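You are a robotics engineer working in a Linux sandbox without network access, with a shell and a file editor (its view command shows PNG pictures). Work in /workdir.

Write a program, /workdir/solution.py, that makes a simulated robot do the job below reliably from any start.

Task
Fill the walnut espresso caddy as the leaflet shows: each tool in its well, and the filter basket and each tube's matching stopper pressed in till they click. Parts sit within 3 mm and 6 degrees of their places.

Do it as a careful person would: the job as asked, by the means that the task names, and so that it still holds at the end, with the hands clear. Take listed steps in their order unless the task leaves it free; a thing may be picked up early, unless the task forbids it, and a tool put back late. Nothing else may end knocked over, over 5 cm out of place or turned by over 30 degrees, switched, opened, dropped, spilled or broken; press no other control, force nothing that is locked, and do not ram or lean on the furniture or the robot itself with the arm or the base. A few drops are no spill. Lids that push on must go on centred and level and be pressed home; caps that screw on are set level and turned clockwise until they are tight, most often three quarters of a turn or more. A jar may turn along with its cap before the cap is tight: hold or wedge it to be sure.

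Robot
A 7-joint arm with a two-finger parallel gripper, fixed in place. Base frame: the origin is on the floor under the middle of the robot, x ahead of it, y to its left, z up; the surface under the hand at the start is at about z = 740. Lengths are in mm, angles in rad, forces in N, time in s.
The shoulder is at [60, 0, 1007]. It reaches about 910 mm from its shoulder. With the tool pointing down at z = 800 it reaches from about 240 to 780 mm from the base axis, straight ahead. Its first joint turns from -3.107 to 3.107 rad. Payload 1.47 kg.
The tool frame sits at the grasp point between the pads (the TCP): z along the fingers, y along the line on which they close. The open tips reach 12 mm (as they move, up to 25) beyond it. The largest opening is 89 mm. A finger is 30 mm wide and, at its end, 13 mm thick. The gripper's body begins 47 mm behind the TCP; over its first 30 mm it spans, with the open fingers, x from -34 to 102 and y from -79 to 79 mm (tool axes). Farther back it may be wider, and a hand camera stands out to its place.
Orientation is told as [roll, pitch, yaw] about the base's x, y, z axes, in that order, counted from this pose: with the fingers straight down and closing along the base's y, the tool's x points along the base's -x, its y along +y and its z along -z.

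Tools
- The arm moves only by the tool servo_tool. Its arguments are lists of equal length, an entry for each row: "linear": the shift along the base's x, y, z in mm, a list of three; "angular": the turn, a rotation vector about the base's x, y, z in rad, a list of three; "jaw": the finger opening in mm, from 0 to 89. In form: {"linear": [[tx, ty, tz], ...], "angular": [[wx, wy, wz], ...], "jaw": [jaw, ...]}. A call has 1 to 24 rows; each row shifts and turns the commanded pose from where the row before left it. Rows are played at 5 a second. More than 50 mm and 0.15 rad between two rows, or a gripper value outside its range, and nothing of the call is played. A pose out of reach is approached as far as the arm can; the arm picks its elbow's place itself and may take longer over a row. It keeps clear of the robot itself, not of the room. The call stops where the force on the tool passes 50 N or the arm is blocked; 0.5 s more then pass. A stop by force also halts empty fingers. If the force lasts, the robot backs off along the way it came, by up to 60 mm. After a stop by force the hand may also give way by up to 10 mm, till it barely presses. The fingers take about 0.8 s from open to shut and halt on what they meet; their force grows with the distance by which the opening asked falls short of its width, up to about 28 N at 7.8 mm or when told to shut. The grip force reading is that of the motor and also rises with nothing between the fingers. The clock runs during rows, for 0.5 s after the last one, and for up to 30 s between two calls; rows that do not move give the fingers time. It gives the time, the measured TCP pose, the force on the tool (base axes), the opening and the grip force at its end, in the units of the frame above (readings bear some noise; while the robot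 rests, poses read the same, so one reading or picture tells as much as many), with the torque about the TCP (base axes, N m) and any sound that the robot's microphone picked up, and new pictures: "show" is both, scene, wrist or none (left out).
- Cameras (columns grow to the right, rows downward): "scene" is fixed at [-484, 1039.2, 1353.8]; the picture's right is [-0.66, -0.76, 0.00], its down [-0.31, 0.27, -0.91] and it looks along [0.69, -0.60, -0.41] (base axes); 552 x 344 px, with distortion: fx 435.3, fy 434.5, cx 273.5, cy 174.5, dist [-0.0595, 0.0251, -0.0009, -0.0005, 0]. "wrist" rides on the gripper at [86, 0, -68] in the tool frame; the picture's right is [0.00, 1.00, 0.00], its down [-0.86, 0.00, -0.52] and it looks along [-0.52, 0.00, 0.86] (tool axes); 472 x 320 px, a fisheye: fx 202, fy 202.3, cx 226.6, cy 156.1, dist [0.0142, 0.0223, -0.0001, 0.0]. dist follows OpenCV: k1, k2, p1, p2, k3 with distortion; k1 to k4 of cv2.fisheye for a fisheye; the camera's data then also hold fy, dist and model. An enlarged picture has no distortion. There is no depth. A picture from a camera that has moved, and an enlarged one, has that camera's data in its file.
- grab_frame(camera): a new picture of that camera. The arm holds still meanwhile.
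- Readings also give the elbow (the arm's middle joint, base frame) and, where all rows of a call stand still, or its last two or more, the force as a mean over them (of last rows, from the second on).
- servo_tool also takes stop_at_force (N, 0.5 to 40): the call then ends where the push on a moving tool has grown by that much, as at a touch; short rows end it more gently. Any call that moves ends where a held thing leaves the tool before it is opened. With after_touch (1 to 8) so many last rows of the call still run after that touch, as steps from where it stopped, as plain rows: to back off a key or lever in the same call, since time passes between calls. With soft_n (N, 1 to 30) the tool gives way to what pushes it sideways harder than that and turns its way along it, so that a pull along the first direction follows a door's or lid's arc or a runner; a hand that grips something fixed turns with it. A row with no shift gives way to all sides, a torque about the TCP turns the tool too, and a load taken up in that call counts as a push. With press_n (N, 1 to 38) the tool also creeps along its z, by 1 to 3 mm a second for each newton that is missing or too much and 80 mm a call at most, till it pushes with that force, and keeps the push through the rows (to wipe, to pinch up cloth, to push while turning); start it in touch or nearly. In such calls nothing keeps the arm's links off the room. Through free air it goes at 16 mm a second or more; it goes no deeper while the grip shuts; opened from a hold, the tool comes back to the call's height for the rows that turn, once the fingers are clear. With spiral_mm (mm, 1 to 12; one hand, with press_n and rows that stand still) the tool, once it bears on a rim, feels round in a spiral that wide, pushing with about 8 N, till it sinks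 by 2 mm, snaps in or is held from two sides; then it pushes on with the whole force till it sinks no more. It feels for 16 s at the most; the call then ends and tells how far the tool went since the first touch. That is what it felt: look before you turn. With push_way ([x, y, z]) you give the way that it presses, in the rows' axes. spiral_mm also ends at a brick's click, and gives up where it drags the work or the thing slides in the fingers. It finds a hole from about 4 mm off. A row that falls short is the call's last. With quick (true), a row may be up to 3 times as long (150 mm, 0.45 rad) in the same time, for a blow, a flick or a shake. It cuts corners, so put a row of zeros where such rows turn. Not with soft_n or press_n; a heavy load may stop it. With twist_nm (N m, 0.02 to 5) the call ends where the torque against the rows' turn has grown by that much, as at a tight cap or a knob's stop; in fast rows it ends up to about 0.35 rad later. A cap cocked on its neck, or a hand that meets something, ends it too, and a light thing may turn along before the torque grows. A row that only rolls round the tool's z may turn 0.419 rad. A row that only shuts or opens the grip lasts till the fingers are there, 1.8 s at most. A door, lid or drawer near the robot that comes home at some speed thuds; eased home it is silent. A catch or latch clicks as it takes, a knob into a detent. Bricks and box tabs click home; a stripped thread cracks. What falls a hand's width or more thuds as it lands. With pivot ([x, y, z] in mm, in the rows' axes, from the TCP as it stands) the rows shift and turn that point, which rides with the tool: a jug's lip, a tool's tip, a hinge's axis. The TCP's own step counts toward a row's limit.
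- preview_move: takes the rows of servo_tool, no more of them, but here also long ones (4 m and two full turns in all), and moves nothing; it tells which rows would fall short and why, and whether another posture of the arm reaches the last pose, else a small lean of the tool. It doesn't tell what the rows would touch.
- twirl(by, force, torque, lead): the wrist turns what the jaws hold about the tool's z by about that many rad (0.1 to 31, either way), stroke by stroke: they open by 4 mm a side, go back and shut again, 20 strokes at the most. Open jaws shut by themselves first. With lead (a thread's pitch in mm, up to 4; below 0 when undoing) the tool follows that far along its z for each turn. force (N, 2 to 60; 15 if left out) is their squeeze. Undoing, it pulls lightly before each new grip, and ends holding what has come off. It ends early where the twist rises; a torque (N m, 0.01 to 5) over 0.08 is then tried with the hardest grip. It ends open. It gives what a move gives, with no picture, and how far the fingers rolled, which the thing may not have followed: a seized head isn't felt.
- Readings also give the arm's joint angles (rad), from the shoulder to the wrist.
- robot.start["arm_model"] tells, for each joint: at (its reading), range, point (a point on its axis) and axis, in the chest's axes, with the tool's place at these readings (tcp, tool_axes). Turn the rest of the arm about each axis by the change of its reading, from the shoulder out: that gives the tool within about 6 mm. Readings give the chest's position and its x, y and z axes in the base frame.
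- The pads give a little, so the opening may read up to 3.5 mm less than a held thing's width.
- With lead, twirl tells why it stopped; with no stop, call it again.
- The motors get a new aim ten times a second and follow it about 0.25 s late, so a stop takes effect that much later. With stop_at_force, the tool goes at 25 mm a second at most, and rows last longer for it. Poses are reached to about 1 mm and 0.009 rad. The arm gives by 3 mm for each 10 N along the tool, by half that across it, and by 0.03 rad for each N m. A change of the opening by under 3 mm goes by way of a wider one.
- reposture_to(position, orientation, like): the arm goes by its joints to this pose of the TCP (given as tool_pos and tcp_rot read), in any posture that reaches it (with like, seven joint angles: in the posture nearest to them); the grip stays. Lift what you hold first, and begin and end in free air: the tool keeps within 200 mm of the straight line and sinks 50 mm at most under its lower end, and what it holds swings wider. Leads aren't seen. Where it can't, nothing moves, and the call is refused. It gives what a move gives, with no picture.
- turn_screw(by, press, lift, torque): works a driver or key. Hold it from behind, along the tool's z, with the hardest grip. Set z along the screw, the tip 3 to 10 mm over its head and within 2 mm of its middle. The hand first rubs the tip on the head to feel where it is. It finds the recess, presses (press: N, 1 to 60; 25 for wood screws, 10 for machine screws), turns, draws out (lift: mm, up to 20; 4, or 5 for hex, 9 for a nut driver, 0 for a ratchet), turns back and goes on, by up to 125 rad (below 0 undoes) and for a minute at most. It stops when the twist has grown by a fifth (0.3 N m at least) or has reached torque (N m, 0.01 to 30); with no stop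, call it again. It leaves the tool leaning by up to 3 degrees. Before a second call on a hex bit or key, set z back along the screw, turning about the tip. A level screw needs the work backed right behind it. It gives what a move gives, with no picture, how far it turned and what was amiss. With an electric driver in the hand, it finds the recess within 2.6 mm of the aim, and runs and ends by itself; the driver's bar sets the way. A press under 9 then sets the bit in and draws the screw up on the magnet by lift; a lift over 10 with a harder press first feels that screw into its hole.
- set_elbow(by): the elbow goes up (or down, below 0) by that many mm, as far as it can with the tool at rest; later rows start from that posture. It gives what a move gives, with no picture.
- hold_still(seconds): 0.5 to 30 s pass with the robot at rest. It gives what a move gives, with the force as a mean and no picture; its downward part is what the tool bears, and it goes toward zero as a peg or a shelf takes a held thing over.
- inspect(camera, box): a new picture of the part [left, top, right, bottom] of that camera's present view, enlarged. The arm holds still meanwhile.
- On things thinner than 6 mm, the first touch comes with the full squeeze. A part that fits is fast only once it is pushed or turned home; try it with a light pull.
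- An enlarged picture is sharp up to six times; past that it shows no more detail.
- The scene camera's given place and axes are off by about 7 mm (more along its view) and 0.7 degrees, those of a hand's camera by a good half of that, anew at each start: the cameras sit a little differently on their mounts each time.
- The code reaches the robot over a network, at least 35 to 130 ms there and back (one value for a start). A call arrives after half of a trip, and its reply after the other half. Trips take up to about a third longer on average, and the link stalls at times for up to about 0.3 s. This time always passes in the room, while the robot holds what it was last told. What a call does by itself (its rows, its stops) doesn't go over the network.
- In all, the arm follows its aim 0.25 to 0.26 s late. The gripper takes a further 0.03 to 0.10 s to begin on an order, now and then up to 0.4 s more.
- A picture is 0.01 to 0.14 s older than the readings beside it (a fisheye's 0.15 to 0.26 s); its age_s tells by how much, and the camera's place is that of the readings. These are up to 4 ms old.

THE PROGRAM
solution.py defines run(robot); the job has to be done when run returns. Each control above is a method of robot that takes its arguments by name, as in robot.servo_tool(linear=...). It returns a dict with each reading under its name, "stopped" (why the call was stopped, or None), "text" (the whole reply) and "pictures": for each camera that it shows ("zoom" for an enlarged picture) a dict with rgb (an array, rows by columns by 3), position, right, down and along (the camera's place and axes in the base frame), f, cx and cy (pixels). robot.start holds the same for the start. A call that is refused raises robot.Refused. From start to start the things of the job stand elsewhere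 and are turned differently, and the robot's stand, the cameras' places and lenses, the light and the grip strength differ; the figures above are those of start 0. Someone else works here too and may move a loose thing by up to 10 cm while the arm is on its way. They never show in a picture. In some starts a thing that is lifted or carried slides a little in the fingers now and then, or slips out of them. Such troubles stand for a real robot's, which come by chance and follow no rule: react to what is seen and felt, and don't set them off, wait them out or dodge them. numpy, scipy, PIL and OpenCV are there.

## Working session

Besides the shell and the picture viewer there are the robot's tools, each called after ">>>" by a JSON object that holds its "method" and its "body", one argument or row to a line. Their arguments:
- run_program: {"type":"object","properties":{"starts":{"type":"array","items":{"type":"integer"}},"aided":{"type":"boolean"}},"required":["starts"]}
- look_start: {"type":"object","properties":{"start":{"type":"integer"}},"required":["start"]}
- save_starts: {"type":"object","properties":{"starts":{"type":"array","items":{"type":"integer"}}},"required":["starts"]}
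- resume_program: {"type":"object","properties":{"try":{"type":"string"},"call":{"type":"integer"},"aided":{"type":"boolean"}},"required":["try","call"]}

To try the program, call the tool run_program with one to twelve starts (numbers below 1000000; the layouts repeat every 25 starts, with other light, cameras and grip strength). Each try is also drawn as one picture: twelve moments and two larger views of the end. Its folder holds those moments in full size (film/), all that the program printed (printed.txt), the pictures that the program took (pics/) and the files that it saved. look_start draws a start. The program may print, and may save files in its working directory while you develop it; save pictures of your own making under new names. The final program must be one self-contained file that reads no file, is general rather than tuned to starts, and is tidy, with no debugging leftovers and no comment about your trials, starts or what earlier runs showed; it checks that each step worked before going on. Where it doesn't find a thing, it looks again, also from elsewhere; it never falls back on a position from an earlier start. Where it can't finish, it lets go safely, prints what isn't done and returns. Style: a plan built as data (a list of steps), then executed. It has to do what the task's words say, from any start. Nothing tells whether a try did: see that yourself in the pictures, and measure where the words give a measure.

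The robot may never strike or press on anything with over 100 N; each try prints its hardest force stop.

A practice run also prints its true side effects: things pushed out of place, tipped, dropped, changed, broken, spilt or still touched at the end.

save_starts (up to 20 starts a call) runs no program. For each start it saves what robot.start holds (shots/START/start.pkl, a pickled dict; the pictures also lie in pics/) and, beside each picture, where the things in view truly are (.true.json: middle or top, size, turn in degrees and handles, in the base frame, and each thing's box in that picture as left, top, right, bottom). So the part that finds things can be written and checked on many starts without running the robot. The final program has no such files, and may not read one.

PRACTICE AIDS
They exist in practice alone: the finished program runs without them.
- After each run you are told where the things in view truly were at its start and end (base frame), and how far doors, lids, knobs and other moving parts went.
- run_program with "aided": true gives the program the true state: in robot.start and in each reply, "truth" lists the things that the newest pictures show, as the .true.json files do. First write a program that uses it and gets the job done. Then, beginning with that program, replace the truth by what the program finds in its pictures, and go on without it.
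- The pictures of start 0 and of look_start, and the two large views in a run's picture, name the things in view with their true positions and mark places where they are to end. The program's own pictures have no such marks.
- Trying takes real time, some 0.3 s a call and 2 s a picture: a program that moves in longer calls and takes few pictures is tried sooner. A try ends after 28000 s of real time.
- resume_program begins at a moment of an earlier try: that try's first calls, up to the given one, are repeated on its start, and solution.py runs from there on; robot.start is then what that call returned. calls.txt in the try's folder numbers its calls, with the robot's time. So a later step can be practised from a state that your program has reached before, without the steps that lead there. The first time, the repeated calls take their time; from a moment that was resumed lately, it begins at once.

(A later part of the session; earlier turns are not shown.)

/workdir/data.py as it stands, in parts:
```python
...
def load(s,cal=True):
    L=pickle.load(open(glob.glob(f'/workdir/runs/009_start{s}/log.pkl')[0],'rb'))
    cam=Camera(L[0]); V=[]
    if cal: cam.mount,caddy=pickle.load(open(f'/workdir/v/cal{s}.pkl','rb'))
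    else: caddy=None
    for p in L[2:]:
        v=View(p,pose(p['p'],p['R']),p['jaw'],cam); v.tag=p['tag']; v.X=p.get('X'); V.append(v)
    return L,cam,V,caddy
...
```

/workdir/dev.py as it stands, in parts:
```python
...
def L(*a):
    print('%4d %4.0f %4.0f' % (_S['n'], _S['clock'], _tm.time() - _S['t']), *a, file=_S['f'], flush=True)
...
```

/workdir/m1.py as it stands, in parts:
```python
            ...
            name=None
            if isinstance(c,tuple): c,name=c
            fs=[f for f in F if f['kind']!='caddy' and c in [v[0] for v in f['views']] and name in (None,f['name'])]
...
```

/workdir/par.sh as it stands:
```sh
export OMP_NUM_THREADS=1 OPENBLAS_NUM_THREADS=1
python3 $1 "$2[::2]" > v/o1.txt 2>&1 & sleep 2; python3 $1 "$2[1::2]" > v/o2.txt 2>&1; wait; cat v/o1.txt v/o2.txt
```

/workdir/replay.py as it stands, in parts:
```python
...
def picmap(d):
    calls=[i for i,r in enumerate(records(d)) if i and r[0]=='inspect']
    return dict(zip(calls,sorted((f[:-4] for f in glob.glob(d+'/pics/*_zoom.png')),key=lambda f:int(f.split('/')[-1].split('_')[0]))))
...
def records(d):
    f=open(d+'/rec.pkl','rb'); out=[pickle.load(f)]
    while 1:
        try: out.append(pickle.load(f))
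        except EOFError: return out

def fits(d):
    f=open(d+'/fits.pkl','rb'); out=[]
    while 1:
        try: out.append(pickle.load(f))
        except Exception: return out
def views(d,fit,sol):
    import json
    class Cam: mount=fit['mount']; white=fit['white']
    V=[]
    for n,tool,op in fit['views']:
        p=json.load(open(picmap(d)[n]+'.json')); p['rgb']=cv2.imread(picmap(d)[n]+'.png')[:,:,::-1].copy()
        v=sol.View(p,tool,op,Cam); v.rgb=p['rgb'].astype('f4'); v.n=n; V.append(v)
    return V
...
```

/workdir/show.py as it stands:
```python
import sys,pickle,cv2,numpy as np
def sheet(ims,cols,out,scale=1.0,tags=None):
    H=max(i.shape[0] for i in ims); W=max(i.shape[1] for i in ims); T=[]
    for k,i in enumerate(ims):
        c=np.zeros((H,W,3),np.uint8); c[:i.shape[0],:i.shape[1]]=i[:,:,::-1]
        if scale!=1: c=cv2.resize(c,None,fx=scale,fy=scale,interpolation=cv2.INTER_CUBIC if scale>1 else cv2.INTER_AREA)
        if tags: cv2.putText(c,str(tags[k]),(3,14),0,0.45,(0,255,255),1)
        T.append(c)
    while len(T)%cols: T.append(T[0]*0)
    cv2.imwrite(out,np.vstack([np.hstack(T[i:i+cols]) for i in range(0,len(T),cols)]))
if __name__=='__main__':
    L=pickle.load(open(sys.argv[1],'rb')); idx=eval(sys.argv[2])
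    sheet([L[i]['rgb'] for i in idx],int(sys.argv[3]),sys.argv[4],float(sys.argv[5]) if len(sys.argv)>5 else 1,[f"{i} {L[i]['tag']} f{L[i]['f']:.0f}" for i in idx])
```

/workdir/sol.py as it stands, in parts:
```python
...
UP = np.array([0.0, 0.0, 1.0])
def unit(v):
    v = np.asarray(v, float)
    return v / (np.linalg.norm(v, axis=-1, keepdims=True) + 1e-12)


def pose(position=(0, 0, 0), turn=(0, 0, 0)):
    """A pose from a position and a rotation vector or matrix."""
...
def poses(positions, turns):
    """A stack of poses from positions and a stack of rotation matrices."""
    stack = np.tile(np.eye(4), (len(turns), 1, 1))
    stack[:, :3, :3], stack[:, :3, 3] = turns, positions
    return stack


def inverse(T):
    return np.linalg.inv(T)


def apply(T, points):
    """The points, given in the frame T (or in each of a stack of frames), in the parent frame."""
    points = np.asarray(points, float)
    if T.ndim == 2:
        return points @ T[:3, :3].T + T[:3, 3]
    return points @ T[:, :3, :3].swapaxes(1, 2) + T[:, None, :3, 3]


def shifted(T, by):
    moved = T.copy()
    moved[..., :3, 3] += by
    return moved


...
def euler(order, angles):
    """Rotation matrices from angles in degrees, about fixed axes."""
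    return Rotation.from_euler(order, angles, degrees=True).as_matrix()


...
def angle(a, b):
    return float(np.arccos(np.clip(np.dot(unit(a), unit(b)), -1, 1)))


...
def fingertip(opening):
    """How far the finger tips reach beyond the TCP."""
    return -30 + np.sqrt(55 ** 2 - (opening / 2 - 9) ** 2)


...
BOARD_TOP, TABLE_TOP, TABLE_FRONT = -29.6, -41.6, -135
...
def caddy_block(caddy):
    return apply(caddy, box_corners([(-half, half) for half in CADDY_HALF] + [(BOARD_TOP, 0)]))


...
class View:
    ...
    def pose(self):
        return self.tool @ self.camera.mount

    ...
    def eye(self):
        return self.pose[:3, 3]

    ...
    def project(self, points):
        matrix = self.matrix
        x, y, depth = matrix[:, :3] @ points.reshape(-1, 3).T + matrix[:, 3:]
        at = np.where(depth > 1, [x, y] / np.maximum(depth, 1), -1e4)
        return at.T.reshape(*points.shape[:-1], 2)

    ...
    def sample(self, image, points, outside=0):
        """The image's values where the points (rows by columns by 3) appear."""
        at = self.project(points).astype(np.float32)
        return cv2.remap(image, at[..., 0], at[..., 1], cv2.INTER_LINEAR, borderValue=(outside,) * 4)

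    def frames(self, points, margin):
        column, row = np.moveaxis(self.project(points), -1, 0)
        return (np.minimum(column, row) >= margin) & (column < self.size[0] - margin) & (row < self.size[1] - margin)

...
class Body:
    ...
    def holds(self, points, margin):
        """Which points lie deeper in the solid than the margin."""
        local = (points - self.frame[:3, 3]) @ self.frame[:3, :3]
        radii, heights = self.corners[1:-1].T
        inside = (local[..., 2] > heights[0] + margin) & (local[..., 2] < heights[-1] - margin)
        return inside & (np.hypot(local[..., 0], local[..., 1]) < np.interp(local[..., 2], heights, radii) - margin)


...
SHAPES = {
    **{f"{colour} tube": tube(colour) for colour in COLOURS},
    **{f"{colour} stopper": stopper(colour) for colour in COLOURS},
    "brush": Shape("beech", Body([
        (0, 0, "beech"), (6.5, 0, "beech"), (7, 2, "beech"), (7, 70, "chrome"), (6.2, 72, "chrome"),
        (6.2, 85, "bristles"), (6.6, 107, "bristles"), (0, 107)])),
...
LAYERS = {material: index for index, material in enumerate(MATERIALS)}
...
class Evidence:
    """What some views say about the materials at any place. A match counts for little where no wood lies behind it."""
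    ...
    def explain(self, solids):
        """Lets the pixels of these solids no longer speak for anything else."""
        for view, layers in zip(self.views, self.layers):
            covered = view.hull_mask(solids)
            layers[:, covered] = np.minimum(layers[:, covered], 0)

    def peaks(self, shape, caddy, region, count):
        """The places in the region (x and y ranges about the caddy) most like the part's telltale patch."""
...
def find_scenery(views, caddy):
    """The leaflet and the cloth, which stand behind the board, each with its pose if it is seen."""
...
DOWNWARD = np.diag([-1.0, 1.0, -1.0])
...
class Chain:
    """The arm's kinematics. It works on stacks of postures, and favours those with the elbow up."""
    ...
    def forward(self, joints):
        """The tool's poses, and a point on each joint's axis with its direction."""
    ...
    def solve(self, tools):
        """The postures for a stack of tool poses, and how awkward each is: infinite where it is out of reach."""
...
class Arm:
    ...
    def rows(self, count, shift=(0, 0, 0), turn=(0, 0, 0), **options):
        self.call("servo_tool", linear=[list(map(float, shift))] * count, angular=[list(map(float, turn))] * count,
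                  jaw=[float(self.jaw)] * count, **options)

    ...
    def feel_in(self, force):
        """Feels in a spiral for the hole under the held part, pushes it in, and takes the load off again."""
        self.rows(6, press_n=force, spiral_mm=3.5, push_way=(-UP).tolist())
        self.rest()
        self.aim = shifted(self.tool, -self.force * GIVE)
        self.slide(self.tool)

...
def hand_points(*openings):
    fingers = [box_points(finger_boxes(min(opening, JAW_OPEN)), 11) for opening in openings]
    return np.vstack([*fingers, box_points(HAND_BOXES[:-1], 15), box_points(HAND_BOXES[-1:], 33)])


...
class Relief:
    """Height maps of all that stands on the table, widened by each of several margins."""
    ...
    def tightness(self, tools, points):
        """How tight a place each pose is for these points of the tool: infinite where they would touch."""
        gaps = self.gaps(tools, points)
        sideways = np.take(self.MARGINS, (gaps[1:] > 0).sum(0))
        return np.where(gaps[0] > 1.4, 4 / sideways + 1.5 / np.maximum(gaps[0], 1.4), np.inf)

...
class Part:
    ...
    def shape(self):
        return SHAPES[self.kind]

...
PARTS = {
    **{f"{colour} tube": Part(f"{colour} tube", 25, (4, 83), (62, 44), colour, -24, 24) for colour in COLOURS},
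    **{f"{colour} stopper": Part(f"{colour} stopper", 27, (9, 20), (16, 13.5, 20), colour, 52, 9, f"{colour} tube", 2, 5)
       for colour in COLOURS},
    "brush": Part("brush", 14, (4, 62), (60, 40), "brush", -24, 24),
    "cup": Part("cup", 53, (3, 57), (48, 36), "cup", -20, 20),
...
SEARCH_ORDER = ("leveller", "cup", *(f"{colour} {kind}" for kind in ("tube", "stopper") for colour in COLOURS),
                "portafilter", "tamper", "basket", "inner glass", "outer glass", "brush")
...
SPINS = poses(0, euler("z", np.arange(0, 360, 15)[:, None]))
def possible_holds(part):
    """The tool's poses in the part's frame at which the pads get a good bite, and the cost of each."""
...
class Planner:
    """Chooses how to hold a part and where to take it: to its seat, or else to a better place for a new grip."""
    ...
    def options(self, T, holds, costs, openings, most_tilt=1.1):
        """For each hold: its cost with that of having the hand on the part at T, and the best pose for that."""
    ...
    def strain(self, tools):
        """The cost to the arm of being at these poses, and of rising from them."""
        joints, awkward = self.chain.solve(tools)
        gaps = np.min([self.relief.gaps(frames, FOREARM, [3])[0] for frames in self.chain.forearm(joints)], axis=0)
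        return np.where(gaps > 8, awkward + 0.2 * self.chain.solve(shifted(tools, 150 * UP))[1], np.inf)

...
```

```bash
cd /workdir && cat > n4.py <<'EOF'
import re,glob,sys,numpy as np
st={}
for d in sorted(glob.glob(f'runs/{sys.argv[1]}_*')):
    name=''; sp=''
    for l in open(d+'/trace.txt'):
        w=l.split(); v=lambda s:[np.array(x.split(),float) for x in re.findall(r'\[([-\d. e]+)\]',s)]
        if len(w)<4: continue
        if w[3]=='recheck' and ' 1 c' in l: name=l.split('recheck ')[1].split(' 1 c')[0].split()[-1]
        if w[3]=='SPIRAL': sp='S'
        if w[3]=='insert': a=v(l); st.setdefault(name,[]).append('%s%.1f/%.0f'%(sp,a[0][2],a[1][2])); sp=''
for k,v in st.items(): print(k,' '.join(v))
EOF
python3 n4.py 013; grep -h -B3 -A12 "SPIRAL" runs/013_start202/trace.txt | cut -c1-150 | head -30; python3 - <<'EOF'
from replay import *
for s in (202,213,206,203):
    for i,r in enumerate(records(f'runs/013_start{s}')):
        if i and r[0]=='servo_tool' and 'spiral_mm' in r[1]: print(s,i,r[2]['text'][:700].replace('\n',' | '),'\n')
EOF
```

```text
tube 1.1/-0 0.9/-0 1.0/1 0.8/0 0.9/-2 S1.3/-1 0.0/1 0.0/0 0.8/0 0.8/0 0.8/0 0.7/-0 0.8/1 1.2/0 0.5/1 0.6/0 0.7/0 1.4/0 1.1/-1 0.9/0 1.0/1 S-0.5/4 0.2/0 0.9/1 1.1/2 -0.4/0 S0.4/0 0.9/0 S1.8/1 1.5/0 1.5/1 1.3/0 0.9/0
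stopper -0.6/2 0.1/1 0.6/1 -0.5/1 0.4/-0 0.1/1 -0.0/1 S-0.6/-0 -0.4/1 0.0/0 0.2/1 -0.0/-0 0.1/1 1.2/1 0.1/1 0.4/1 0.6/1 0.9/0 S0.0/-0 1.9/0 -0.5/-0 -0.7/0 0.1/1 S-0.4/0 -0.4/1 0.2/1 0.2/0 0.3/0 0.9/1 0.6/1 0.4/1 1.1/0
brush 11.7/0 -0.3/1 11.0/1 0.5/0 -0.1/0 -1.4/1 -0.8/0 0.4/0 0.1/0 11.6/0 0.0/0 0.8/0
cup 0.7/0 -0.4/-0 -0.7/-0 0.4/0 0.3/1 3.1/-1 -0.5/-0 S-1.2/0 0.2/1 0.4/1 0.4/1
glass 0.8/1 2.0/2 1.3/1 1.5/1 7.1/0 0.8/0 S0.9/4 S1.0/0 0.8/1 0.3/1 8.1/0 0.7/1 7.9/0 7.4/1 0.9/0 1.0/0 -1.4/2 7.3/2 8.1/0 S1.2/3 8.5/-0 7.2/0
tamper S0.2/-0 0.6/0 S-0.1/2 0.3/-1 0.6/-0 0.9/-1 1.8/1 1.4/-1 0.6/-1 1.3/-0 0.0/1
leveller S0.7/-1 1.2/-3 1.1/-2 1.3/-2 6.2/-2 1.0/-2 S-1.3/-1 S-1.1/-1 S-1.1/-0 -0.8/-1 1.1/-2
portafilter S-0.6/-1 0.2/-1 -0.7/-3 S-0.7/-1 -0.1/-2 0.1/-3 0.1/-2 -0.8/-2
basket 4.0/1 4.3/1 5.8/2 4.1/0 4.6/1 5.1/1 4.3/1 4.5/-0 4.4/1
 192  323  745    caddy 1 [-0.1  0.   0.7] yaw -0.14 sup 0.72
 198  330  751    align [0.1 0.1 1. ] [ 0.3  0.  -0.1]
 200  342  766    STOP servo_tool stopped in row 6: it sank and bears again, or is held from two sides; the commanded pose is now the measured o
 202  343  772    SPIRAL
 202  343  772    insert True [-2.2 -2.9  1.3] tilt 0 F [ 0.   0.1 -0.9]
 203  344  775   release [-55.  45. -24.] t0.0
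 212  354  793    caddy 2 [-0.  -0.  -0.6] yaw 0.11 sup 0.73
 212  354  794   recheck yellow tube 2 c-0.15 e0.72 [ 0.  -0.5  0.5] t0.1
 212  354  794 SEATED yellow tube
 220  366  817   seek red stopper 2 [-197.3  139.4  -29.5] t0.2 c0.98 e0.78 | next 28 c0.97 e0.48
 220  366  830   plan b0 tilt 0 tight 0.3 [ 0.   0.  33.3]
 225  380  841   recheck red stopper 1 c0.98 e0.80 [-0.2  0.4  0.1] t1.2
 230  389  848    held c0.78 e0.78 dmid [-1.  -0.3 -0.1] drot [-0.1 -1.7 -0. ] w 26.6
 235  398  857    held c0.90 e0.64 dmid [-0.5 -0.1  0.7] drot [0.2 0.6 0. ] w 26.6
 235  398  857    caddy 1 [ 0.1 -0.5  1. ] yaw -0.14 sup 0.63
 237  401  859    align [-0.1 -0.2  0.5] [-0.1 -0.2  0.2]
202 200 clock: 341.5 | tool_pos: [527.7, 267.3, 844.9] | tcp_rot: [-0.052, 0.0, 2.365] | wrist_force: [-0.2, 0.2, 0.4] | mean force: [-0.51, -1.47, 5.87] | moment: [-0.03, 0.04, 0.0] | grip_width: 24.5 | finger_force: 28.3 | joint angles: [0.506, 0.342, 0.009, 1.981, 0.017, 0.768, 1.279] | elbow: [190.2, 70.6, 1267.8] | joints allow a turn about the tool's z of: [1.92, -5.061] | the tool went since the first touch: [-3.1, -3.2, 0.5] | chest position: [-0.0, 0.0, 1007.1] | chest axes: [[1.0, 0.0, 0.0], [0.0, 1.0, 0.0], [0.0, 0.0, 1.0]] | stopped in row 6: it sank and bears again, or is held from two sides; the commanded pose is now the measured one 

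213 117 clock: 222.3 | tool_pos: [414.0, -103.1, 843.5] | tcp_rot: [0.016, -0.002, -1.276] | wrist_force: [1.0, 1.2, 7.7] | mean force: [-0.42, 0.13, 6.84] | moment: [0.21, -0.08, -0.04] | grip_width: 24.8 | finger_force: 22.1 | joint angles: [-0.206, -0.138, -0.082, 2.59, -0.009, 0.675, -2.147] | elbow: [70.3, -8.4, 1304.4] | joints allow a turn about the tool's z of: [5.236, -0.873] | the tool went since the first touch: [-2.0, 2.3, -0.5] | chest position: [-0.2, 0.3, 1006.9] | chest axes: [[1.0, 0.0, 0.0001], [0.0, 1.0, -0.0001], [-0.0001, 0.0001, 1.0]] 

213 396 clock: 692.6 | tool_pos: [411.9, -272.5, 828.6] | tcp_rot: [0.002, -0.187, 1.833] | wrist_force: [-0.1, -0.3, 1.4] | mean force: [-1.47, 1.71, 4.15] | moment: [-0.01, 0.04, -0.02] | grip_width: 52.8 | finger_force: 22.0 | joint angles: [-0.557, 0.23, -0.15, 2.161, 0.175, 0.916, 0.485] | elbow: [154.4, -68.6, 1280.4] | joints allow a turn about the tool's z of: [2.618, -3.665] | the tool went since the first touch: [-0.8, 1.3, -19.5] | chest position: [-0.1, 0.2, 1006.9] | chest axes: [[1.0, 0.0, 0.0], [0.0, 1.0, 0.0], [0.0, 0.0, 1.0]] | stopped in row 6: it sank and bears again, or is held from two sides; the commanded pose is now the measured one 

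213 584 clock: 994.3 | tool_pos: [335.8, -183.8, 812.2] | tcp_rot: [0.005, 0.018, 0.791] | wrist_force: [-0.3, -1.4, -1.0] | mean force: [1.01, 3.68, 3.93] | moment: [-0.01, -0.01, 0.03] | grip_width: 56.8 | finger_force: 21.9 | joint angles: [-0.578, -0.157, -0.003, 2.723, -0.03, 0.585, 1.794] | elbow: [64.0, -0.3, 1304.5] | joints allow a turn about the tool's z of: [1.222, -5.585] | the tool went since the first touch: [0.1, 1.0, -10.3] | chest position: [-0.1, 0.2, 1006.9] | chest axes: [[1.0, 0.0, 0.0], [0.0, 1.0, 0.0], [0.0, 0.0, 1.0]] | stopped in row 6: it sank and bears again, or is held from two sides; the commanded pose is now the measured one 

206 438 clock: 690.4 | tool_pos: [483.3, 238.2, 823.4] | tcp_rot: [-0.014, 0.001, 2.426] | wrist_force: [1.1, -2.8, 9.2] | mean force: [0.43, -0.61, 6.7] | moment: [-0.13, 0.14, 0.08] | grip_width: 42.1 | finger_force: 27.3 | joint angles: [0.499, 0.251, 0.014, 2.178, 0.0, 0.698, 1.227] | elbow: [166.5, 60.0, 1278.9] | joints allow a turn about the tool's z of: [1.92, -4.887] | the tool went since the first touch: [-1.7, -0.1, 0.2] | chest position: [-0.3, 0.1, 1007.4] | chest axes: [[1.0, 0.0, 0.0001], [0.0, 1.0, 0.0001], [-0.0001, -0.0001, 1.0]] 

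206 484 clock: 766.2 | tool_pos: [518.7, 203.5, 836.6] | tcp_rot: [-0.005, 0.009, 2.358] | wrist_force: [-0.1, -0.9, 2.1] | mean force: [-0.08, -3.36, 5.83] | moment: [0.04, -0.01, 0.0] | grip_width: 41.7 | finger_force: 26.9 | joint angles: [0.414, 0.274, 0.007, 2.098, -0.012, 0.761, 1.211] | elbow: [179.4, 50.9, 1275.6] | joints allow a turn about the tool's z of: [1.92, -4.887] | the tool went since the first touch: [0.0, -0.8, -7.4] | chest position: [-0.2, 0.2, 1007.4] | chest axes: [[1.0, 0.0, 0.0], [0.0, 1.0, 0.0], [0.0, 0.0, 1.0]] | stopped in row 6: it sank and bears again, or is held from two sides; the commanded pose is now the measured one 

206 613 clock: 968.8 | tool_pos: [407.2, 209.6, 810.5] | tcp_rot: [-0.007, -0.014, 2.346] | wrist_force: [-0.3, 0.4, -3.4] | mean force: [-2.31, 0.16, 2.17] | moment: [0.01, 0.05, 0.0] | grip_width: 22.8 | finger_force: 28.4 | joint angles: [0.417, 0.065, 0.12, 2.478, 0.014, 0.595, 1.321] | elbow: [120.9, 36.2, 1296.2] | joints allow a turn about the tool's z of: [1.745, -4.363] | the tool went since the first touch: [-0.7, 0.0, -5.9] | chest position: [-0.2, 0.2, 1007.4] | chest axes: [[1.0, 0.0, 0.0], [0.0, 1.0, 0.0], [0.0, 0.0, 1.0]] | stopped in row 6: it sank and bears again, or is held from two sides; the commanded pose is now the measured one 

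203 361 clock: 646.8 | tool_pos: [468.8, 262.6, 865.7] | tcp_rot: [0.031, 0.007, 2.368] | wrist_force: [-0.1, 0.5, 0.2] | mean force: [-0.47, 0.05, 6.18] | moment: [0.0, 0.02, -0.02] | grip_width: 26.7 | finger_force: 28.0 | joint angles: [0.557, 0.199, 0.019, 2.098, -0.023, 0.874, 1.365] | elbow: [155.0, 60.1, 1282.1] | joints allow a turn about the tool's z of: [1.745, -4.538] | the tool went since the first touch: [-2.1, -0.9, -8.3] | chest position: [-0.0, 0.1, 1006.9] | chest axes: [[1.0, 0.0, 0.0], [0.0, 1.0, 0.0], [0.0, 0.0, 1.0]] | heard: snap | stopped in row 6: it sank and bears again, or is held from two sides; the commanded pose is now the measured one 

203 754 clock: 1347.5 | tool_pos: [389.8, 228.0, 846.1] | tcp_rot: [0.0, -0.012, 1.618] | wrist_force: [-1.0, -0.7, 6.8] | mean force: [0.07, -1.05, 6.02] | moment: [-0.02, 0.12, 0.02] | grip_width: 33.9 | finger_force: 27.7 | joint angles: [0.487, -0.037, 0.115, 2.47, 0.023, 0.702, 2.108] | elbow: [93.9, 24.9, 1300.6] | joints allow a turn about the tool's z of: [0.873, -5.061] | the tool went since the first touch: [-0.3, 0.2, -0.7] | chest position: [-0.1, 0.1, 1006.9] | chest axes: [[1.0, 0.0, 0.0001], [0.0, 1.0, 0.0], [-0.0001, 0.0, 1.0]] 
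```

```bash
cd /workdir && grep -h -A14 "seek basket 2" runs/013_start203/trace.txt | tail -15 | cut -c1-150;  python3 m1.py "[(203,[286,915,920])]" 3; python3 - <<'EOF'
from sol import *
print(fingertip(59), fingertip(27))
EOF
```

```text
 883 1563 2534   seek basket 2 [259.2 -66.9 -31. ] t0.4 c0.61 e0.69 | next 6 c0.59 e0.47
 883 1563 2536   plan b0 tilt 0 tight 0.2 [ 0.   0.  41.5]
 888 1572 2542   recheck basket 1 c0.81 e0.68 [ 0.7 -0.6  1.4] t0.3
 893 1581 2551    held c0.74 e0.63 dmid [ 1.1 -0.2 -0.7] drot [-0.1 -0.4 -0. ] w 58.8
 898 1588 2560    held c0.22 e0.61 dmid [0.1 0.1 0. ] drot [-0.3  0.7 -0. ] w 58.8
 898 1588 2561    caddy 1 [ 0.3  0.4 -0.3] yaw -0.15 sup 0.84
 902 1594 2565    align [ 0.1  0.1 -0.8] [ 0.2 -0.   0.1]
 903 1598 2570    insert True [ 0.2 -0.5  5.8] tilt 1 F [-0.5 -0.4  1.8]
 904 1599 2571   release [118. -35.  -3.] t0.0
 913 1612 2585    caddy 2 [-0.3 -0.3  0.3] yaw 0.10 sup 0.55
 913 1612 2585   recheck basket 2 c0.12 e0.57 [ 1.  -0.3  0.6] t1.0
 913 1612 2585 SEATED basket
 917 1621 2591    HEARD snap
 918 1622 2593    STOP servo_tool stopped in row 4: the held thing left the tool; the commanded pose is now the measured one
 919 1623 2593 PRESSED basket
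21.03675146401855 24.815599969351787Traceback (most recent call last):
  File "/workdir/m1.py", line 22, in <module>
    if not fs: im=cv2.imread(picmap(d)[c]+'.png')[:,:,::-1].copy(); cv2.putText(im,str(c),(3,14),0,0.5,(255,255,0)); ims.append(im); continue
                             ~~~~~~~~~^^^
KeyError: 915
```

```bash
cd /workdir && python3 - <<'EOF'
import json
t=json.load(open('shots/6/pics/000_scene.true.json')) if False else None
import glob
f=glob.glob('shots/6/**/*scene*.true.json',recursive=True)[0]
t=json.load(open(f))
print(type(t)); 
for x in (t if isinstance(t,list) else t.get('things',t)): print(str(x)[:200])
EOF
cat runs/013_start212/printed.txt | cut -c1-200 | tail -20; python3 m1.py "[(203,[286])]" 1
```

```text
<class 'dict'>
{'name': 'yellow bean tube', 'centre': [658.0, 371.0, 782.0], 'size': [25.0, 25.0, 85.0], 'yaw': -55.0, 'tilt': 0, 'foot_top_z': [740.0, 825.0], 'box': [239, 149, 248, 181]}
{'name': 'red bean tube', 'centre': [233.0, 273.0, 782.0], 'size': [25.0, 25.0, 85.0], 'yaw': 14.0, 'tilt': 0, 'foot_top_z': [740.0, 825.0], 'box': [360, 201, 376, 243]}
{'name': 'teal bean tube', 'centre': [715.0, 179.0, 794.0], 'size': [25.0, 25.0, 85.0], 'yaw': 43.0, 'tilt': 0, 'foot_top_z': [752.0, 837.0], 'box': [291, 133, 299, 161]}
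{'name': 'basket brush', 'centre': [554.0, 349.0, 806.0], 'size': [14.0, 14.0, 108.0], 'yaw': -45.0, 'tilt': 0, 'foot_top_z': [752.0, 860.0], 'box': [264, 147, 270, 181]}
{'name': 'black dosing cup', 'centre': [156.0, 608.0, 774.0], 'size': [53.0, 53.0, 58.0], 'yaw': -159.0, 'tilt': 15, 'foot_top_z': [737.0, 811.0], 'box': [205, 264, 244, 315]}
{'name': 'shot glass', 'centre': [185.0, 366.0, 780.0], 'size': [42.0, 42.0, 56.0], 'yaw': -40.0, 'tilt': 0, 'foot_top_z': [752.0, 808.0], 'box': [331, 226, 356, 263]}
{'name': 'shot glass', 'centre': [646.0, 276.0, 780.0], 'size': [42.0, 42.0, 56.0], 'yaw': -76.0, 'tilt': 0, 'foot_top_z': [752.0, 808.0], 'box': [270, 151, 284, 174]}
{'name': 'coffee tamper', 'centre': [365.0, 598.0, 789.0], 'size': [51.0, 51.0, 74.0], 'yaw': -168.0, 'tilt': 0, 'foot_top_z': [752.0, 825.0], 'box': [181, 205, 208, 247]}
{'name': 'copper coffee leveller', 'centre': [223.0, 509.0, 769.0], 'size': [57.0, 57.0, 34.0], 'yaw': 126.0, 'tilt': 0, 'foot_top_z': [752.0, 786.0], 'box': [248, 241, 280, 273]}
{'name': 'portafilter', 'centre': [647.0, 121.0, 769.0], 'size': [168.0, 70.0, 34.0], 'yaw': -45.0, 'tilt': 0, 'foot_top_z': [752.0, 785.0], 'box': [313, 147, 339, 169]}
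{'name': 'yellow tube stopper', 'centre': [414.0, 552.0, 762.0], 'size': [27.0, 27.0, 21.0], 'yaw': 9.0, 'tilt': 0, 'foot_top_z': [752.0, 773.0], 'box': [203, 214, 215, 227]}
{'name': 'red tube stopper', 'centre': [484.0, 482.0, 762.0], 'size': [27.0, 27.0, 21.0], 'yaw': 158.0, 'tilt': 0, 'foot_top_z': [752.0, 773.0], 'box': [223, 197, 234, 209]}
{'name': 'teal tube stopper', 'centre': [329.0, 513.0, 762.0], 'size': [27.0, 27.0, 21.0], 'yaw': 94.0, 'tilt': 0, 'foot_top_z': [752.0, 773.0], 'box': [233, 228, 247, 242]}
{'name': 'filter basket', 'centre': [567.0, 20.0, 765.0], 'size': [59.0, 59.0, 26.0], 'yaw': 92.0, 'tilt': 0, 'foot_top_z': [752.0, 778.0], 'box': [357, 157, 377, 171]}
{'name': 'walnut espresso caddy', 'centre': [397.0, 270.0, 774.0], 'size': [324.0, 152.0, 44.0], 'yaw': -45.0, 'tilt': 0, 'foot_top_z': [752.0, 796.0], 'box': [274, 169, 367, 242]}
{'name': 'espresso caddy board', 'centre': [440.0, 313.0, 756.0], 'size': [760.0, 320.0, 32.0], 'yaw': -45.0, 'tilt': 0, 'foot_top_z': [740.0, 772.0], 'box': [154, 150, 383, 317]}
teal stopper: it is no longer where it was
teal stopper: the hand cannot get at it
teal stopper: the hand cannot get at it
teal stopper: the hand cannot get at it
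teal stopper: the hand cannot get at it
teal stopper: the hand cannot get at it
teal stopper: the hand cannot get at it
seat teal stopper: it could not be seated
press teal stopper: it is not in its seat
teal stopper: the hand cannot get at it
teal stopper: the hand cannot get at it
teal stopper: the hand cannot get at it
teal stopper: the hand cannot get at it
teal stopper: the hand cannot get at it
teal stopper: the hand cannot get at it
teal stopper: the hand cannot get at it
seat teal stopper: it could not be seated
press teal stopper: it is not in its seat
Not done: seat teal stopper, press teal stopper.
```

```bash
cd /workdir && cat > n5.py <<'EOF'
import sys,glob,numpy as np
from replay import *
import sol
from sol import *
np.set_printoptions(suppress=True,linewidth=200,precision=2)
for d in sorted(glob.glob(f'runs/{sys.argv[1]}_*')):
    R=records(d); ch=Chain(R[0]); last=None
    for i,r in enumerate(R):
        if not i: last=r; continue
        if isinstance(r[2],str):
            q0=np.array(last['joint angles']); q1=np.array(r[1].get('like',q0)); P=ch.forward(np.linspace(q0,q1,30))[0][:,:3,3]
            dv=np.linalg.norm(np.cross(P-P[0],unit(P[-1]-P[0])),axis=1).max()
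            print(d[-3:],i,r[0],r[2][:60],'|',P[0].round(),P[-1].round(),'dev %.0f sink %.0f'%(dv,min(P[0,2],P[-1,2])-P[:,2].min()),q0,q1)
        elif 'joint angles' in r[2]: last=r[2]
EOF
python3 n5.py 013; grep -h "REFUSED" runs/013*/trace.txt | cut -c1-260 | head -3; grep -h STOP runs/013*/trace.txt | cut -c22-200 | sed 's/row [0-9]*/row/' | sort | uniq -c | sort -rn | cut -c1-170 | head
```

```text
209 794 reposture_to it found no way there; nothing moved | [-242. -359.  994.] [ 337.  226. 1115.] dev 381 sink 0 [-2.13  0.05 -0.18  1.9   0.1   1.28  0.79] [ 0.67 -0.64 -0.    2.27  0.04  1.22 -0.13]
209 795 reposture_to it found no way there; nothing moved | [-242. -359.  994.] [364. 405. 917.] dev 503 sink 0 [-2.13  0.05 -0.18  1.9   0.1   1.28  0.79] [ 0.94  0.17 -0.    1.98 -0.03  0.99  1.73]
216 752 reposture_to it found no way there; nothing moved | [129. 398. 844.] [358. 390. 845.] dev 15 sink 1 [ 1.7   0.44  0.    1.92 -0.51  1.49  2.66] [ 1.27  0.53 -0.03  1.82 -0.76  1.36 -0.72]
216 754 reposture_to it found no way there; nothing moved | [130. 399. 844.] [358. 390. 845.] dev 15 sink 1 [ 1.7   0.44 -0.    1.92 -0.52  1.49  2.66] [ 1.27  0.53 -0.03  1.82 -0.76  1.36 -0.72]
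219 782 reposture_to it found no way there; nothing moved | [ 391. -281. 1127.] [ 184. -300.  978.] dev 16 sink 0 [-0.64 -0.21 -0.06  1.82  0.    1.44 -0.18] [-1.34 -0.77 -0.04  2.77  0.43  0.89 -0.79]
219 783 reposture_to it found no way there; nothing moved | [ 391. -281. 1127.] [326. 509. 872.] dev 213 sink 0 [-0.64 -0.21 -0.06  1.82  0.    1.44 -0.18] [1.09 0.44 0.   1.74 0.   0.96 0.29]
220 19 reposture_to it found no way there; nothing moved | [ 337. -227. 1122.] [  37. -216.  974.] dev 33 sink 0 [-0.64 -0.63 -0.02  2.25 -0.05  1.24  0.14] [-1.2  -0.86  0.03  2.74 -0.45  1.48  2.05]
 794 1318 2174 REFUSED reposture_to it found no way there; nothing moved
 795 1318 2178 REFUSED reposture_to it found no way there; nothing moved
 752 1249 2162 REFUSED reposture_to it found no way there; nothing moved
     15 P servo_tool stopped in row: it sank and bears again, or is held from two sides; the commanded pose is now the measured o
     12 P servo_tool stopped in row: the held thing left the tool; the commanded pose is now the measured one
      2 P reposture_to the held thing left the tool; the commanded pose is now the measured one
```

```bash
cd /workdir && cat > n6.py <<'EOF'
import sys,glob,numpy as np,cv2
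from replay import *
import sol
from sol import *
from show import sheet
np.set_printoptions(suppress=True,linewidth=200,precision=1)
ims=[]
for s,xy in ((206,(-118,-113)),(208,(-223,-70))):
    d=f'runs/013_start{s}'; F=fits(d); f=[f for f in F if f['kind']=='seek' and len(f['views'])==12][0]; C=f['extra']; V=views(d,f,sol)
    E=Evidence(V,C,[caddy_block(C)]); E.explain([caddy_block(C)])
    sh=SHAPES['red tube']
    print(s,[apply(inverse(C),p).round() for p in E.peaks(sh,C,((-560,480),(-150,400)),8)])
    p=apply(C,(*xy,(TABLE_TOP if xy[1]<-98 else BOARD_TOP)+63))
    for v,l in zip(V,E.layers):
        if v.frames(p,5):
            u=v.project(p).astype(int); im=v.rgb.astype('u1').copy(); lay=cv2.applyColorMap(np.uint8(l[LAYERS['red']].astype(int)+128),cv2.COLORMAP_TURBO)[:,:,::-1]
            a=np.clip(u-50,0,372); ims+= [cv2.resize(np.hstack([x[a[1]:a[1]+100,a[0]:a[0]+100] for x in (im,lay)]),None,fx=2,fy=2)]
    print(len(ims))
sheet(ims,4,'v/a.png')
EOF
python3 n6.py; grep "seek red tube 12" runs/013_start206/trace.txt runs/013_start208/trace.txt | cut -c1-170
```

```text
206 [array([-90., 210., -11.]), array([-265.,  395.,   39.]), array([-560., -150.,   39.]), array([ 450., -150.,   59.]), array([ 475., -125.,   59.]), array([475., 300.,  59.]), array([-560.,  310.,   59.]), array([445., 320.,  59.])]
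3
208 [array([-230.,  215.,  -11.]), array([-560., -150.,   29.]), array([-525., -150.,   59.]), array([ 455., -150.,   59.]), array([475., 300.,  59.]), array([-560.,  310.,   59.]), array([445., 320.,  59.]), array([-530.,  325.,   59.])]
6
runs/013_start206/trace.txt:  51   63  223   seek red tube 12 [-524.8 -172.   -27.3] t50.6 c0.16 e0.00 | next 8 c0.15 e0.00
runs/013_start206/trace.txt:  51   63  370   seek red tube 12 [-524.8 -172.   -27.3] t50.6 c0.16 e0.00 | next 8 c0.15 e0.00
runs/013_start206/trace.txt:  87  128  485   seek red tube 12 [-486.9 -139.5  -15.9] t99.4 c0.15 e0.08 | next 10 c0.07 e0.09
runs/013_start206/trace.txt:  87  128  492   seek red tube 12 [-479.9 -139.1  -34.2] t54.0 c0.19 e0.07 | next 63 c0.15 e0.08
runs/013_start206/trace.txt: 123  179  588   seek red tube 12 [ 506.2 -185.7  -33.1] t45.9 c0.00 e0.00 | next 21 c0.00 e0.00
runs/013_start206/trace.txt: 123  179  594   seek red tube 12 [ 506.2 -185.7  -33.1] t45.9 c0.00 e0.00 | next 21 c0.00 e0.00
runs/013_start206/trace.txt: 723 1126 2026   seek red tube 12 [-117.7 -112.7  -41.7] t0.3 c0.26 e0.61 | next 126 c0.07 e0.44
runs/013_start208/trace.txt:  51   64  185   seek red tube 12 [-520.9 -173.2   -8.4] t106.0 c0.13 e0.00 | next 8 c0.12 e0.00
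runs/013_start208/trace.txt:  59  104  408   seek red tube 12 [-520.9 -173.2   -8.4] t106.0 c0.13 e0.00 | next 8 c0.12 e0.00
runs/013_start208/trace.txt:  95  152  523   seek red tube 12 [-516.6 -174.5  -28.5] t32.5 c0.16 e0.00 | next 8 c0.16 e0.00
runs/013_start208/trace.txt:  95  152  536   seek red tube 12 [-490.  -160.1    7.6] t142.5 c0.11 e0.25 | next 8 c0.11 e0.25
runs/013_start208/trace.txt: 131  205  641   seek red tube 12 [ 421.  -197.8  -36.4] t25.7 c0.00 e0.00 | next 38 c0.00 e0.00
runs/013_start208/trace.txt: 131  205  647   seek red tube 12 [ 421.  -197.8  -36.4] t25.7 c0.00 e0.00 | next 38 c0.00 e0.00
runs/013_start208/trace.txt: 687 1111 2003   seek red tube 12 [-223.5  -70.9  -29.3] t0.8 c0.25 e0.46 | next 8 c0.04 e0.44
```

View /workdir/v/a.png

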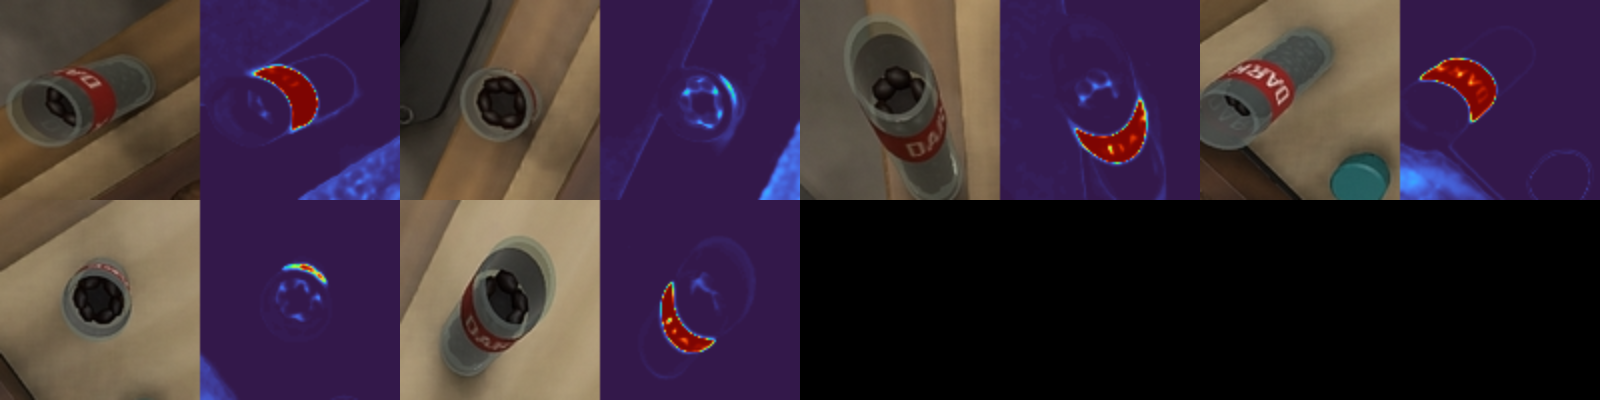

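```bash
cd /workdir && cat > n7.py <<'EOF'
import sys,glob,numpy as np,cv2,pickle,json
from replay import *
import sol
from sol import *
np.set_printoptions(suppress=True,linewidth=200,precision=1)
def truth(s):
    out={}
    for f in glob.glob(f'shots/{s%25}/**/*.true.json',recursive=True):
        t=json.load(open(f)); t=t if isinstance(t,list) else t.get('things',t)
        for x in t: out[(x['name'],tuple(x['centre']))]=x
    return list(out.values())
KEY={'red tube':'red bean','teal tube':'teal bean','yellow tube':'yellow bean','red stopper':'red tube st','teal stopper':'teal tube st','yellow stopper':'yellow tube st','brush':'brush','cup':'cup','glass':'glass','tamper':'tamper','leveller':'leveller','portafilter':'portafilter','basket':'filter basket'}
def peaks(E,shape,caddy,region,count,mode):
    (left, right), (front, back) = region
    x, y, z = np.meshgrid(np.arange(left, right, 5), np.arange(front, back, 5), np.arange(TABLE_TOP + 11, 65, 10))
    grid = apply(caddy, np.stack([x, y, z], -1).reshape(len(x), -1, 3)).astype(np.float32)
    total, seen = 0, 0.7
    for view, layers in zip(E.views, E.layers):
        blur = max(int(1.5 * shape.patch_radius * view.focal / (view.eye[2] - caddy[2, 3])), 1)
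        layer = layers[[LAYERS[material] for material in shape.telltale]].max(0) / np.float32(E.SCALE)
        share=cv2.blur(np.maximum(layer,0), (blur, blur))
        share=np.maximum(share,0)**mode
        values = view.sample((share+1e-3)*view.free, grid)
        total, seen = total + values, seen + (values != 0)
    score, grid, found = (total / seen).ravel(), grid.reshape(-1, 3), []
    while len(found) < count:
        found.append((grid[score.argmax()],score.max()))
        score[np.hypot(*(grid - found[-1][0]).T[:2]) < 2 * shape.patch_radius + 8] = -1
    return found
if __name__=='__main__':
  for s in eval(sys.argv[1]):
    d=f'runs/013_start{s}'; F=fits(d); S=[f for f in F if f['kind']=='seek' and len(f['views'])==12]
    if not S: continue
    f=S[0]; C=f['extra']; V=views(d,f,sol); TR=truth(s)
    sc=[apply(T,sh.hull) for sh,T in find_scenery(V,C)]
    E=Evidence(V,C,[caddy_block(C),*sc]); E.explain([caddy_block(C)]); out=[]
    for n in SEARCH_ORDER:
        k=PARTS[n].kind; sh=SHAPES[k]; tr=[np.array(x['centre']) for x in TR if KEY[k] in x['name']]
        def rank(P): return next((i for i,p in enumerate(P) if any(np.hypot(*(p-t)[:2])<max(sh.reach*0.8,sh.radius+8) for t in tr)),9)
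        R=((-560,480),(-150,400)); a=peaks(E,sh,C,R,8,0.5); r=[rank(E.peaks(sh,C,R,8)),rank([p for p,_ in peaks(E,sh,C,R,8,1)]),rank([p for p,_ in a])]
        if max(r)>1 or a[r[2]][1]<0.3: out.append('%s %s %.2f'%(n,r,a[min(r[2],7)][1]) if tr else n+' notruth')
        for g in S:
            if g['name']==k and any(np.linalg.norm(apply(g['T'],sh.middle)-t)<12 for t in tr) and not (k=='glass' and g.get('used')):
                E.explain([apply(g['T'],sh.hull)]); g['used']=1; break
    print(s,' | '.join(out),flush=True)
EOF
time bash par.sh n7.py "[201,202,203,206,208,209,212,213,216,218,219]"
```

```text
201 
203 
208 red tube [9, 1, 1] 0.44
212 
216 
219 
202 
206 red tube [9, 1, 1] 0.45
209 red tube [1, 4, 1] 0.40
213 
218 
real	1m46.533s
user	3m7.433s
sys	0m5.928s
```

```bash
cd /workdir && grep -n "scenery\|teal stopper 2" runs/013_start212/trace.txt | head -5 | cut -c1-160; cat > n8.py <<'EOF'
import numpy as np,sol
from replay import *
from sol import *
np.set_printoptions(suppress=True,linewidth=200,precision=2)
d='runs/013_start212'; F=fits(d); R=records(d); ch=Chain(R[0])
f=[f for f in F if f['kind']=='seek' and f['name']=='teal stopper'][-1]; T=f['T']; print(T[:3,3],ch.shoulder,np.hypot(*(T[:2,3]-ch.shoulder[:2])))
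p=T[:3,3]+(0,0,16); b=np.arctan2(*(p-ch.shoulder)[1::-1])
for tilt in (20,30,40,50,60,70,80):
    Rm=euler('yz',(-tilt,np.degrees(b)))@DOWNWARD@euler('z',180)
    tool=pose(p,Rm)@pose((0,0,-18)); q,c=ch.solve(tool[None]); re,pt,ax=ch.forward(q)
    rates = np.concatenate([np.cross(ax, re[:, None, :3, 3] - pt) / 300, ax], 2)
    print(tilt,tool[:3,2],tool[:3,0],q[0],c,'err',np.linalg.norm(re[0,:3,3]-tool[:3,3]).round(1),np.linalg.svd(rates,compute_uv=False)[0,-1].round(3))
EOF
python3 n8.py
```

```text
2:  51   64  154 scenery [array([-190.2,  302.6]), array([232.5, 365.6])]
73: 260  414  918   seek teal stopper 2 [-400.7  228.4  -41.7] t0.1 c0.97 e0.74 | next 6 c0.92 e0.45
77: 274  435  954   seek teal stopper 2 [-414.7  169.8  -38. ] t24.9 c0.00 e0.00 | next 17 c0.00 e0.00
78: 274  435  955   seek teal stopper 2 [-430.5  296.4  -41.7] t6.2 c0.97 e0.67 | next 7 c0.93 e0.55
79: 282  444  971   seek teal stopper 2 [-429.4  295.   -41.8] t0.4 c0.98 e0.74 | next 12 c0.87 e0.44
[333.44 816.95 739.75] [  60.      0.01 1007.  ] 861.4887182844809
20 [ 0.11  0.32 -0.94] [0.3  0.89 0.34] [ 1.25  1.41  0.    0.44 -0.    0.94  0.  ] [inf] err 50.6 0.014
30 [ 0.16  0.47 -0.87] [0.27 0.82 0.5 ] [ 1.25  1.33  0.    0.67 -0.    0.61  0.  ] [inf] err 23.1 0.104
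40 [ 0.2   0.61 -0.77] [0.24 0.73 0.64] [ 1.25  1.37 -0.    0.72 -0.    0.35  0.  ] [0.74] err 0.0 0.13
50 [ 0.24  0.73 -0.64] [0.2  0.61 0.77] [ 1.25  1.33 -0.    0.94 -0.    0.    0.  ] [1.02] err 0.0 0.227
60 [ 0.27  0.82 -0.5 ] [0.16 0.47 0.87] [ 1.25  1.38 -0.    0.98  0.   -0.26  0.  ] [1.35] err 0.0 0.225
70 [ 0.3   0.89 -0.34] [0.11 0.32 0.94] [ 1.25  1.51 -0.    0.87  0.   -0.47  0.  ] [1.43] err 0.0 0.2
80 [ 0.31  0.93 -0.17] [0.06 0.16 0.98] [ 1.25  1.84  0.    0.4  -0.   -0.49 -0.  ] [inf] err 2.0 0.0
```

```bash
cd /workdir && cat >> n8.py <<'EOF'
S=[f for f in F if f['kind']=='seek' and len(f['views'])==12][0]; C=S['extra']; V=views(d,S,sol); sc=find_scenery(V,C)
for sh,X in sc: L=inverse(C)@X; print(L[:3,3],np.degrees(np.arctan2(L[1,0],L[0,0])))
print('shoulder',apply(inverse(C),ch.shoulder))
part=PARTS['teal stopper']; holds,costs=possible_holds(part); print(len(holds),sorted({int(round(np.degrees(angle(h[:3,2],-UP)))) for h in holds}))
for name,slabs in (('bare',[]),('scen',[apply(X,s) for sh,X in sc for s in sh.slabs])):
    rel=Relief(C,slabs); P=Planner(part,ch,C,rel)
    tools=(T@SPINS@holds[:,None]).reshape(-1,4,4); tilt=np.arccos(-tools[:,2,2].clip(-1,1)); tools=tools[(tilt<1.3)&(tilt>0.5)]
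    t=rel.tightness(tools,hand_points(*part.taking)); tools=tools[np.isfinite(t)]; q,a=ch.solve(tools); s=P.strain(tools)
    print(name,len(t),len(tools),np.isfinite(a).sum(),np.isfinite(s).sum(),np.unique(np.degrees(np.arccos(-tools[np.isfinite(s),2,2])).round()))
    print(np.isfinite(P.options(T,holds,costs,part.taking)[0]).sum())
EOF
python3 n8.py | tail -9
```

```text
80 [ 0.31  0.93 -0.17] [0.06 0.16 0.98] [ 1.25  1.84  0.    0.4  -0.   -0.49 -0.  ] [inf] err 2.0 0.0
[-190.22  302.63  -41.6 ] 6.411653248756476
[232.54 365.62 -41.6 ] -1.7619048149846004
shoulder [ -52.42 -478.09  226.11]
434 [0, 10, 20, 30, 40, 45, 50, 55, 60, 75, 90, 105, 120, 135, 150, 165, 180]
bare 3456 1125 88 88 [40. 45. 50. 55. 60.]
27
scen 3456 185 0 0 []
0
```

```bash
cd /workdir && cat >> n8.py <<'EOF'
print('---')
FS=poses(0, euler("z", np.arange(0, 360, 5)[:, None]))
allt=(T@FS@holds[:,None]).reshape(-1,4,4); tilt=np.arccos(-allt[:,2,2].clip(-1,1)); allt=allt[(tilt<1.3)&(tilt>0.5)]
allt=allt[np.isfinite(Relief(C,[]).tightness(allt,hand_points(33)))]
allt=allt[np.isfinite(ch.solve(allt)[1])]; print(len(allt))
for back in (0,5,10,15,20):
  rel=Relief(C,[apply(shifted(X,C[:3,0]*back),s) for sh,X in sc for s in sh.slabs]); P=Planner(part,ch,C,rel)
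  for op in (41,33):
    t=rel.tightness(allt,hand_points(op,27)); ok=allt[np.isfinite(t)]
    print(back,op,len(ok),len(ok) and np.isfinite(P.strain(ok)).sum(),len(ok) and (inverse(C)@ok[0])[:3,2])
EOF
python3 n8.py | sed -n '/---/,$p'; python3 m1.py "[(212,[280,282])]" 2
```

```text
---
249
0 41 0 0 0
0 33 0 0 0
5 41 0 0 0
5 33 0 0 0
10 41 22 22 [-0.02  0.71 -0.7 ]
10 33 103 103 [-0.13  0.64 -0.76]
15 41 108 108 [-0.13  0.64 -0.76]
15 33 127 127 [-0.13  0.64 -0.76]
20 41 128 128 [-0.13  0.64 -0.76]
20 33 141 141 [-0.13  0.64 -0.76]Traceback (most recent call last):
  File "/workdir/m1.py", line 22, in <module>
    if not fs: im=cv2.imread(picmap(d)[c]+'.png')[:,:,::-1].copy(); cv2.putText(im,str(c),(3,14),0,0.5,(255,255,0)); ims.append(im); continue
                             ~~~~~~~~~^^^
KeyError: 280
```

View /workdir/v/a.png

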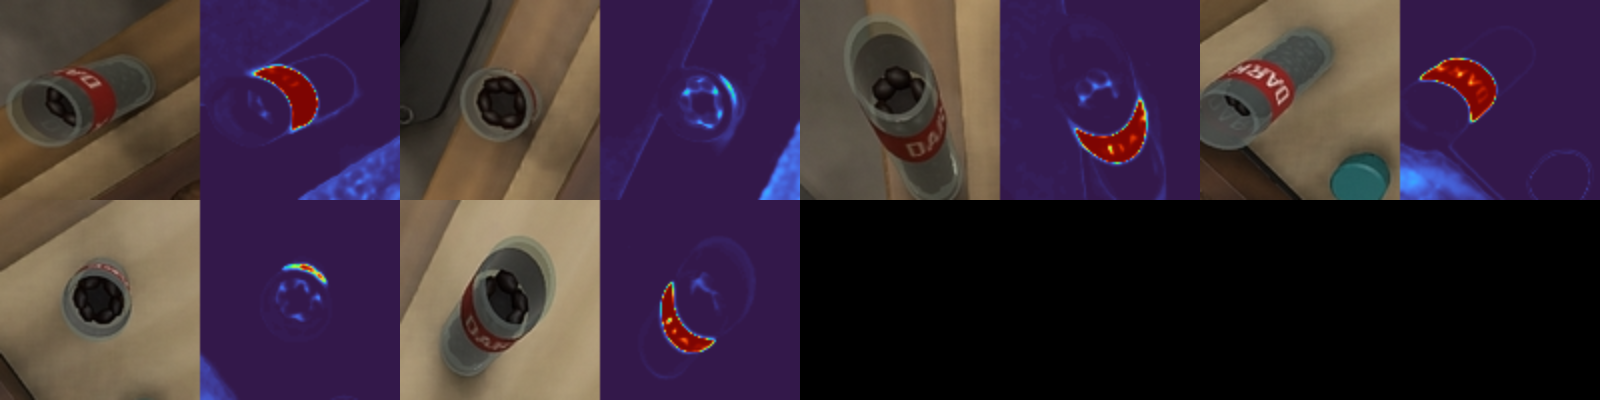

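```bash
cd /workdir && sed -i 's/            if isinstance(c,tuple): c,name=c/            if isinstance(c,tuple): c,name=c\n            c=max(k for k in picmap(d) if k<=c)/' m1.py && python3 - <<'EOF'
from replay import *
from show import sheet
d='runs/013_start212'; pm=picmap(d); ks=[k for k in pm if 276<=k<=282]
sheet([cv2.imread(pm[k]+'.png')[:,:,::-1].copy() for k in ks],4,'v/a.png'); print(ks)
EOF
```

```text
[277, 278, 281, 282]
```

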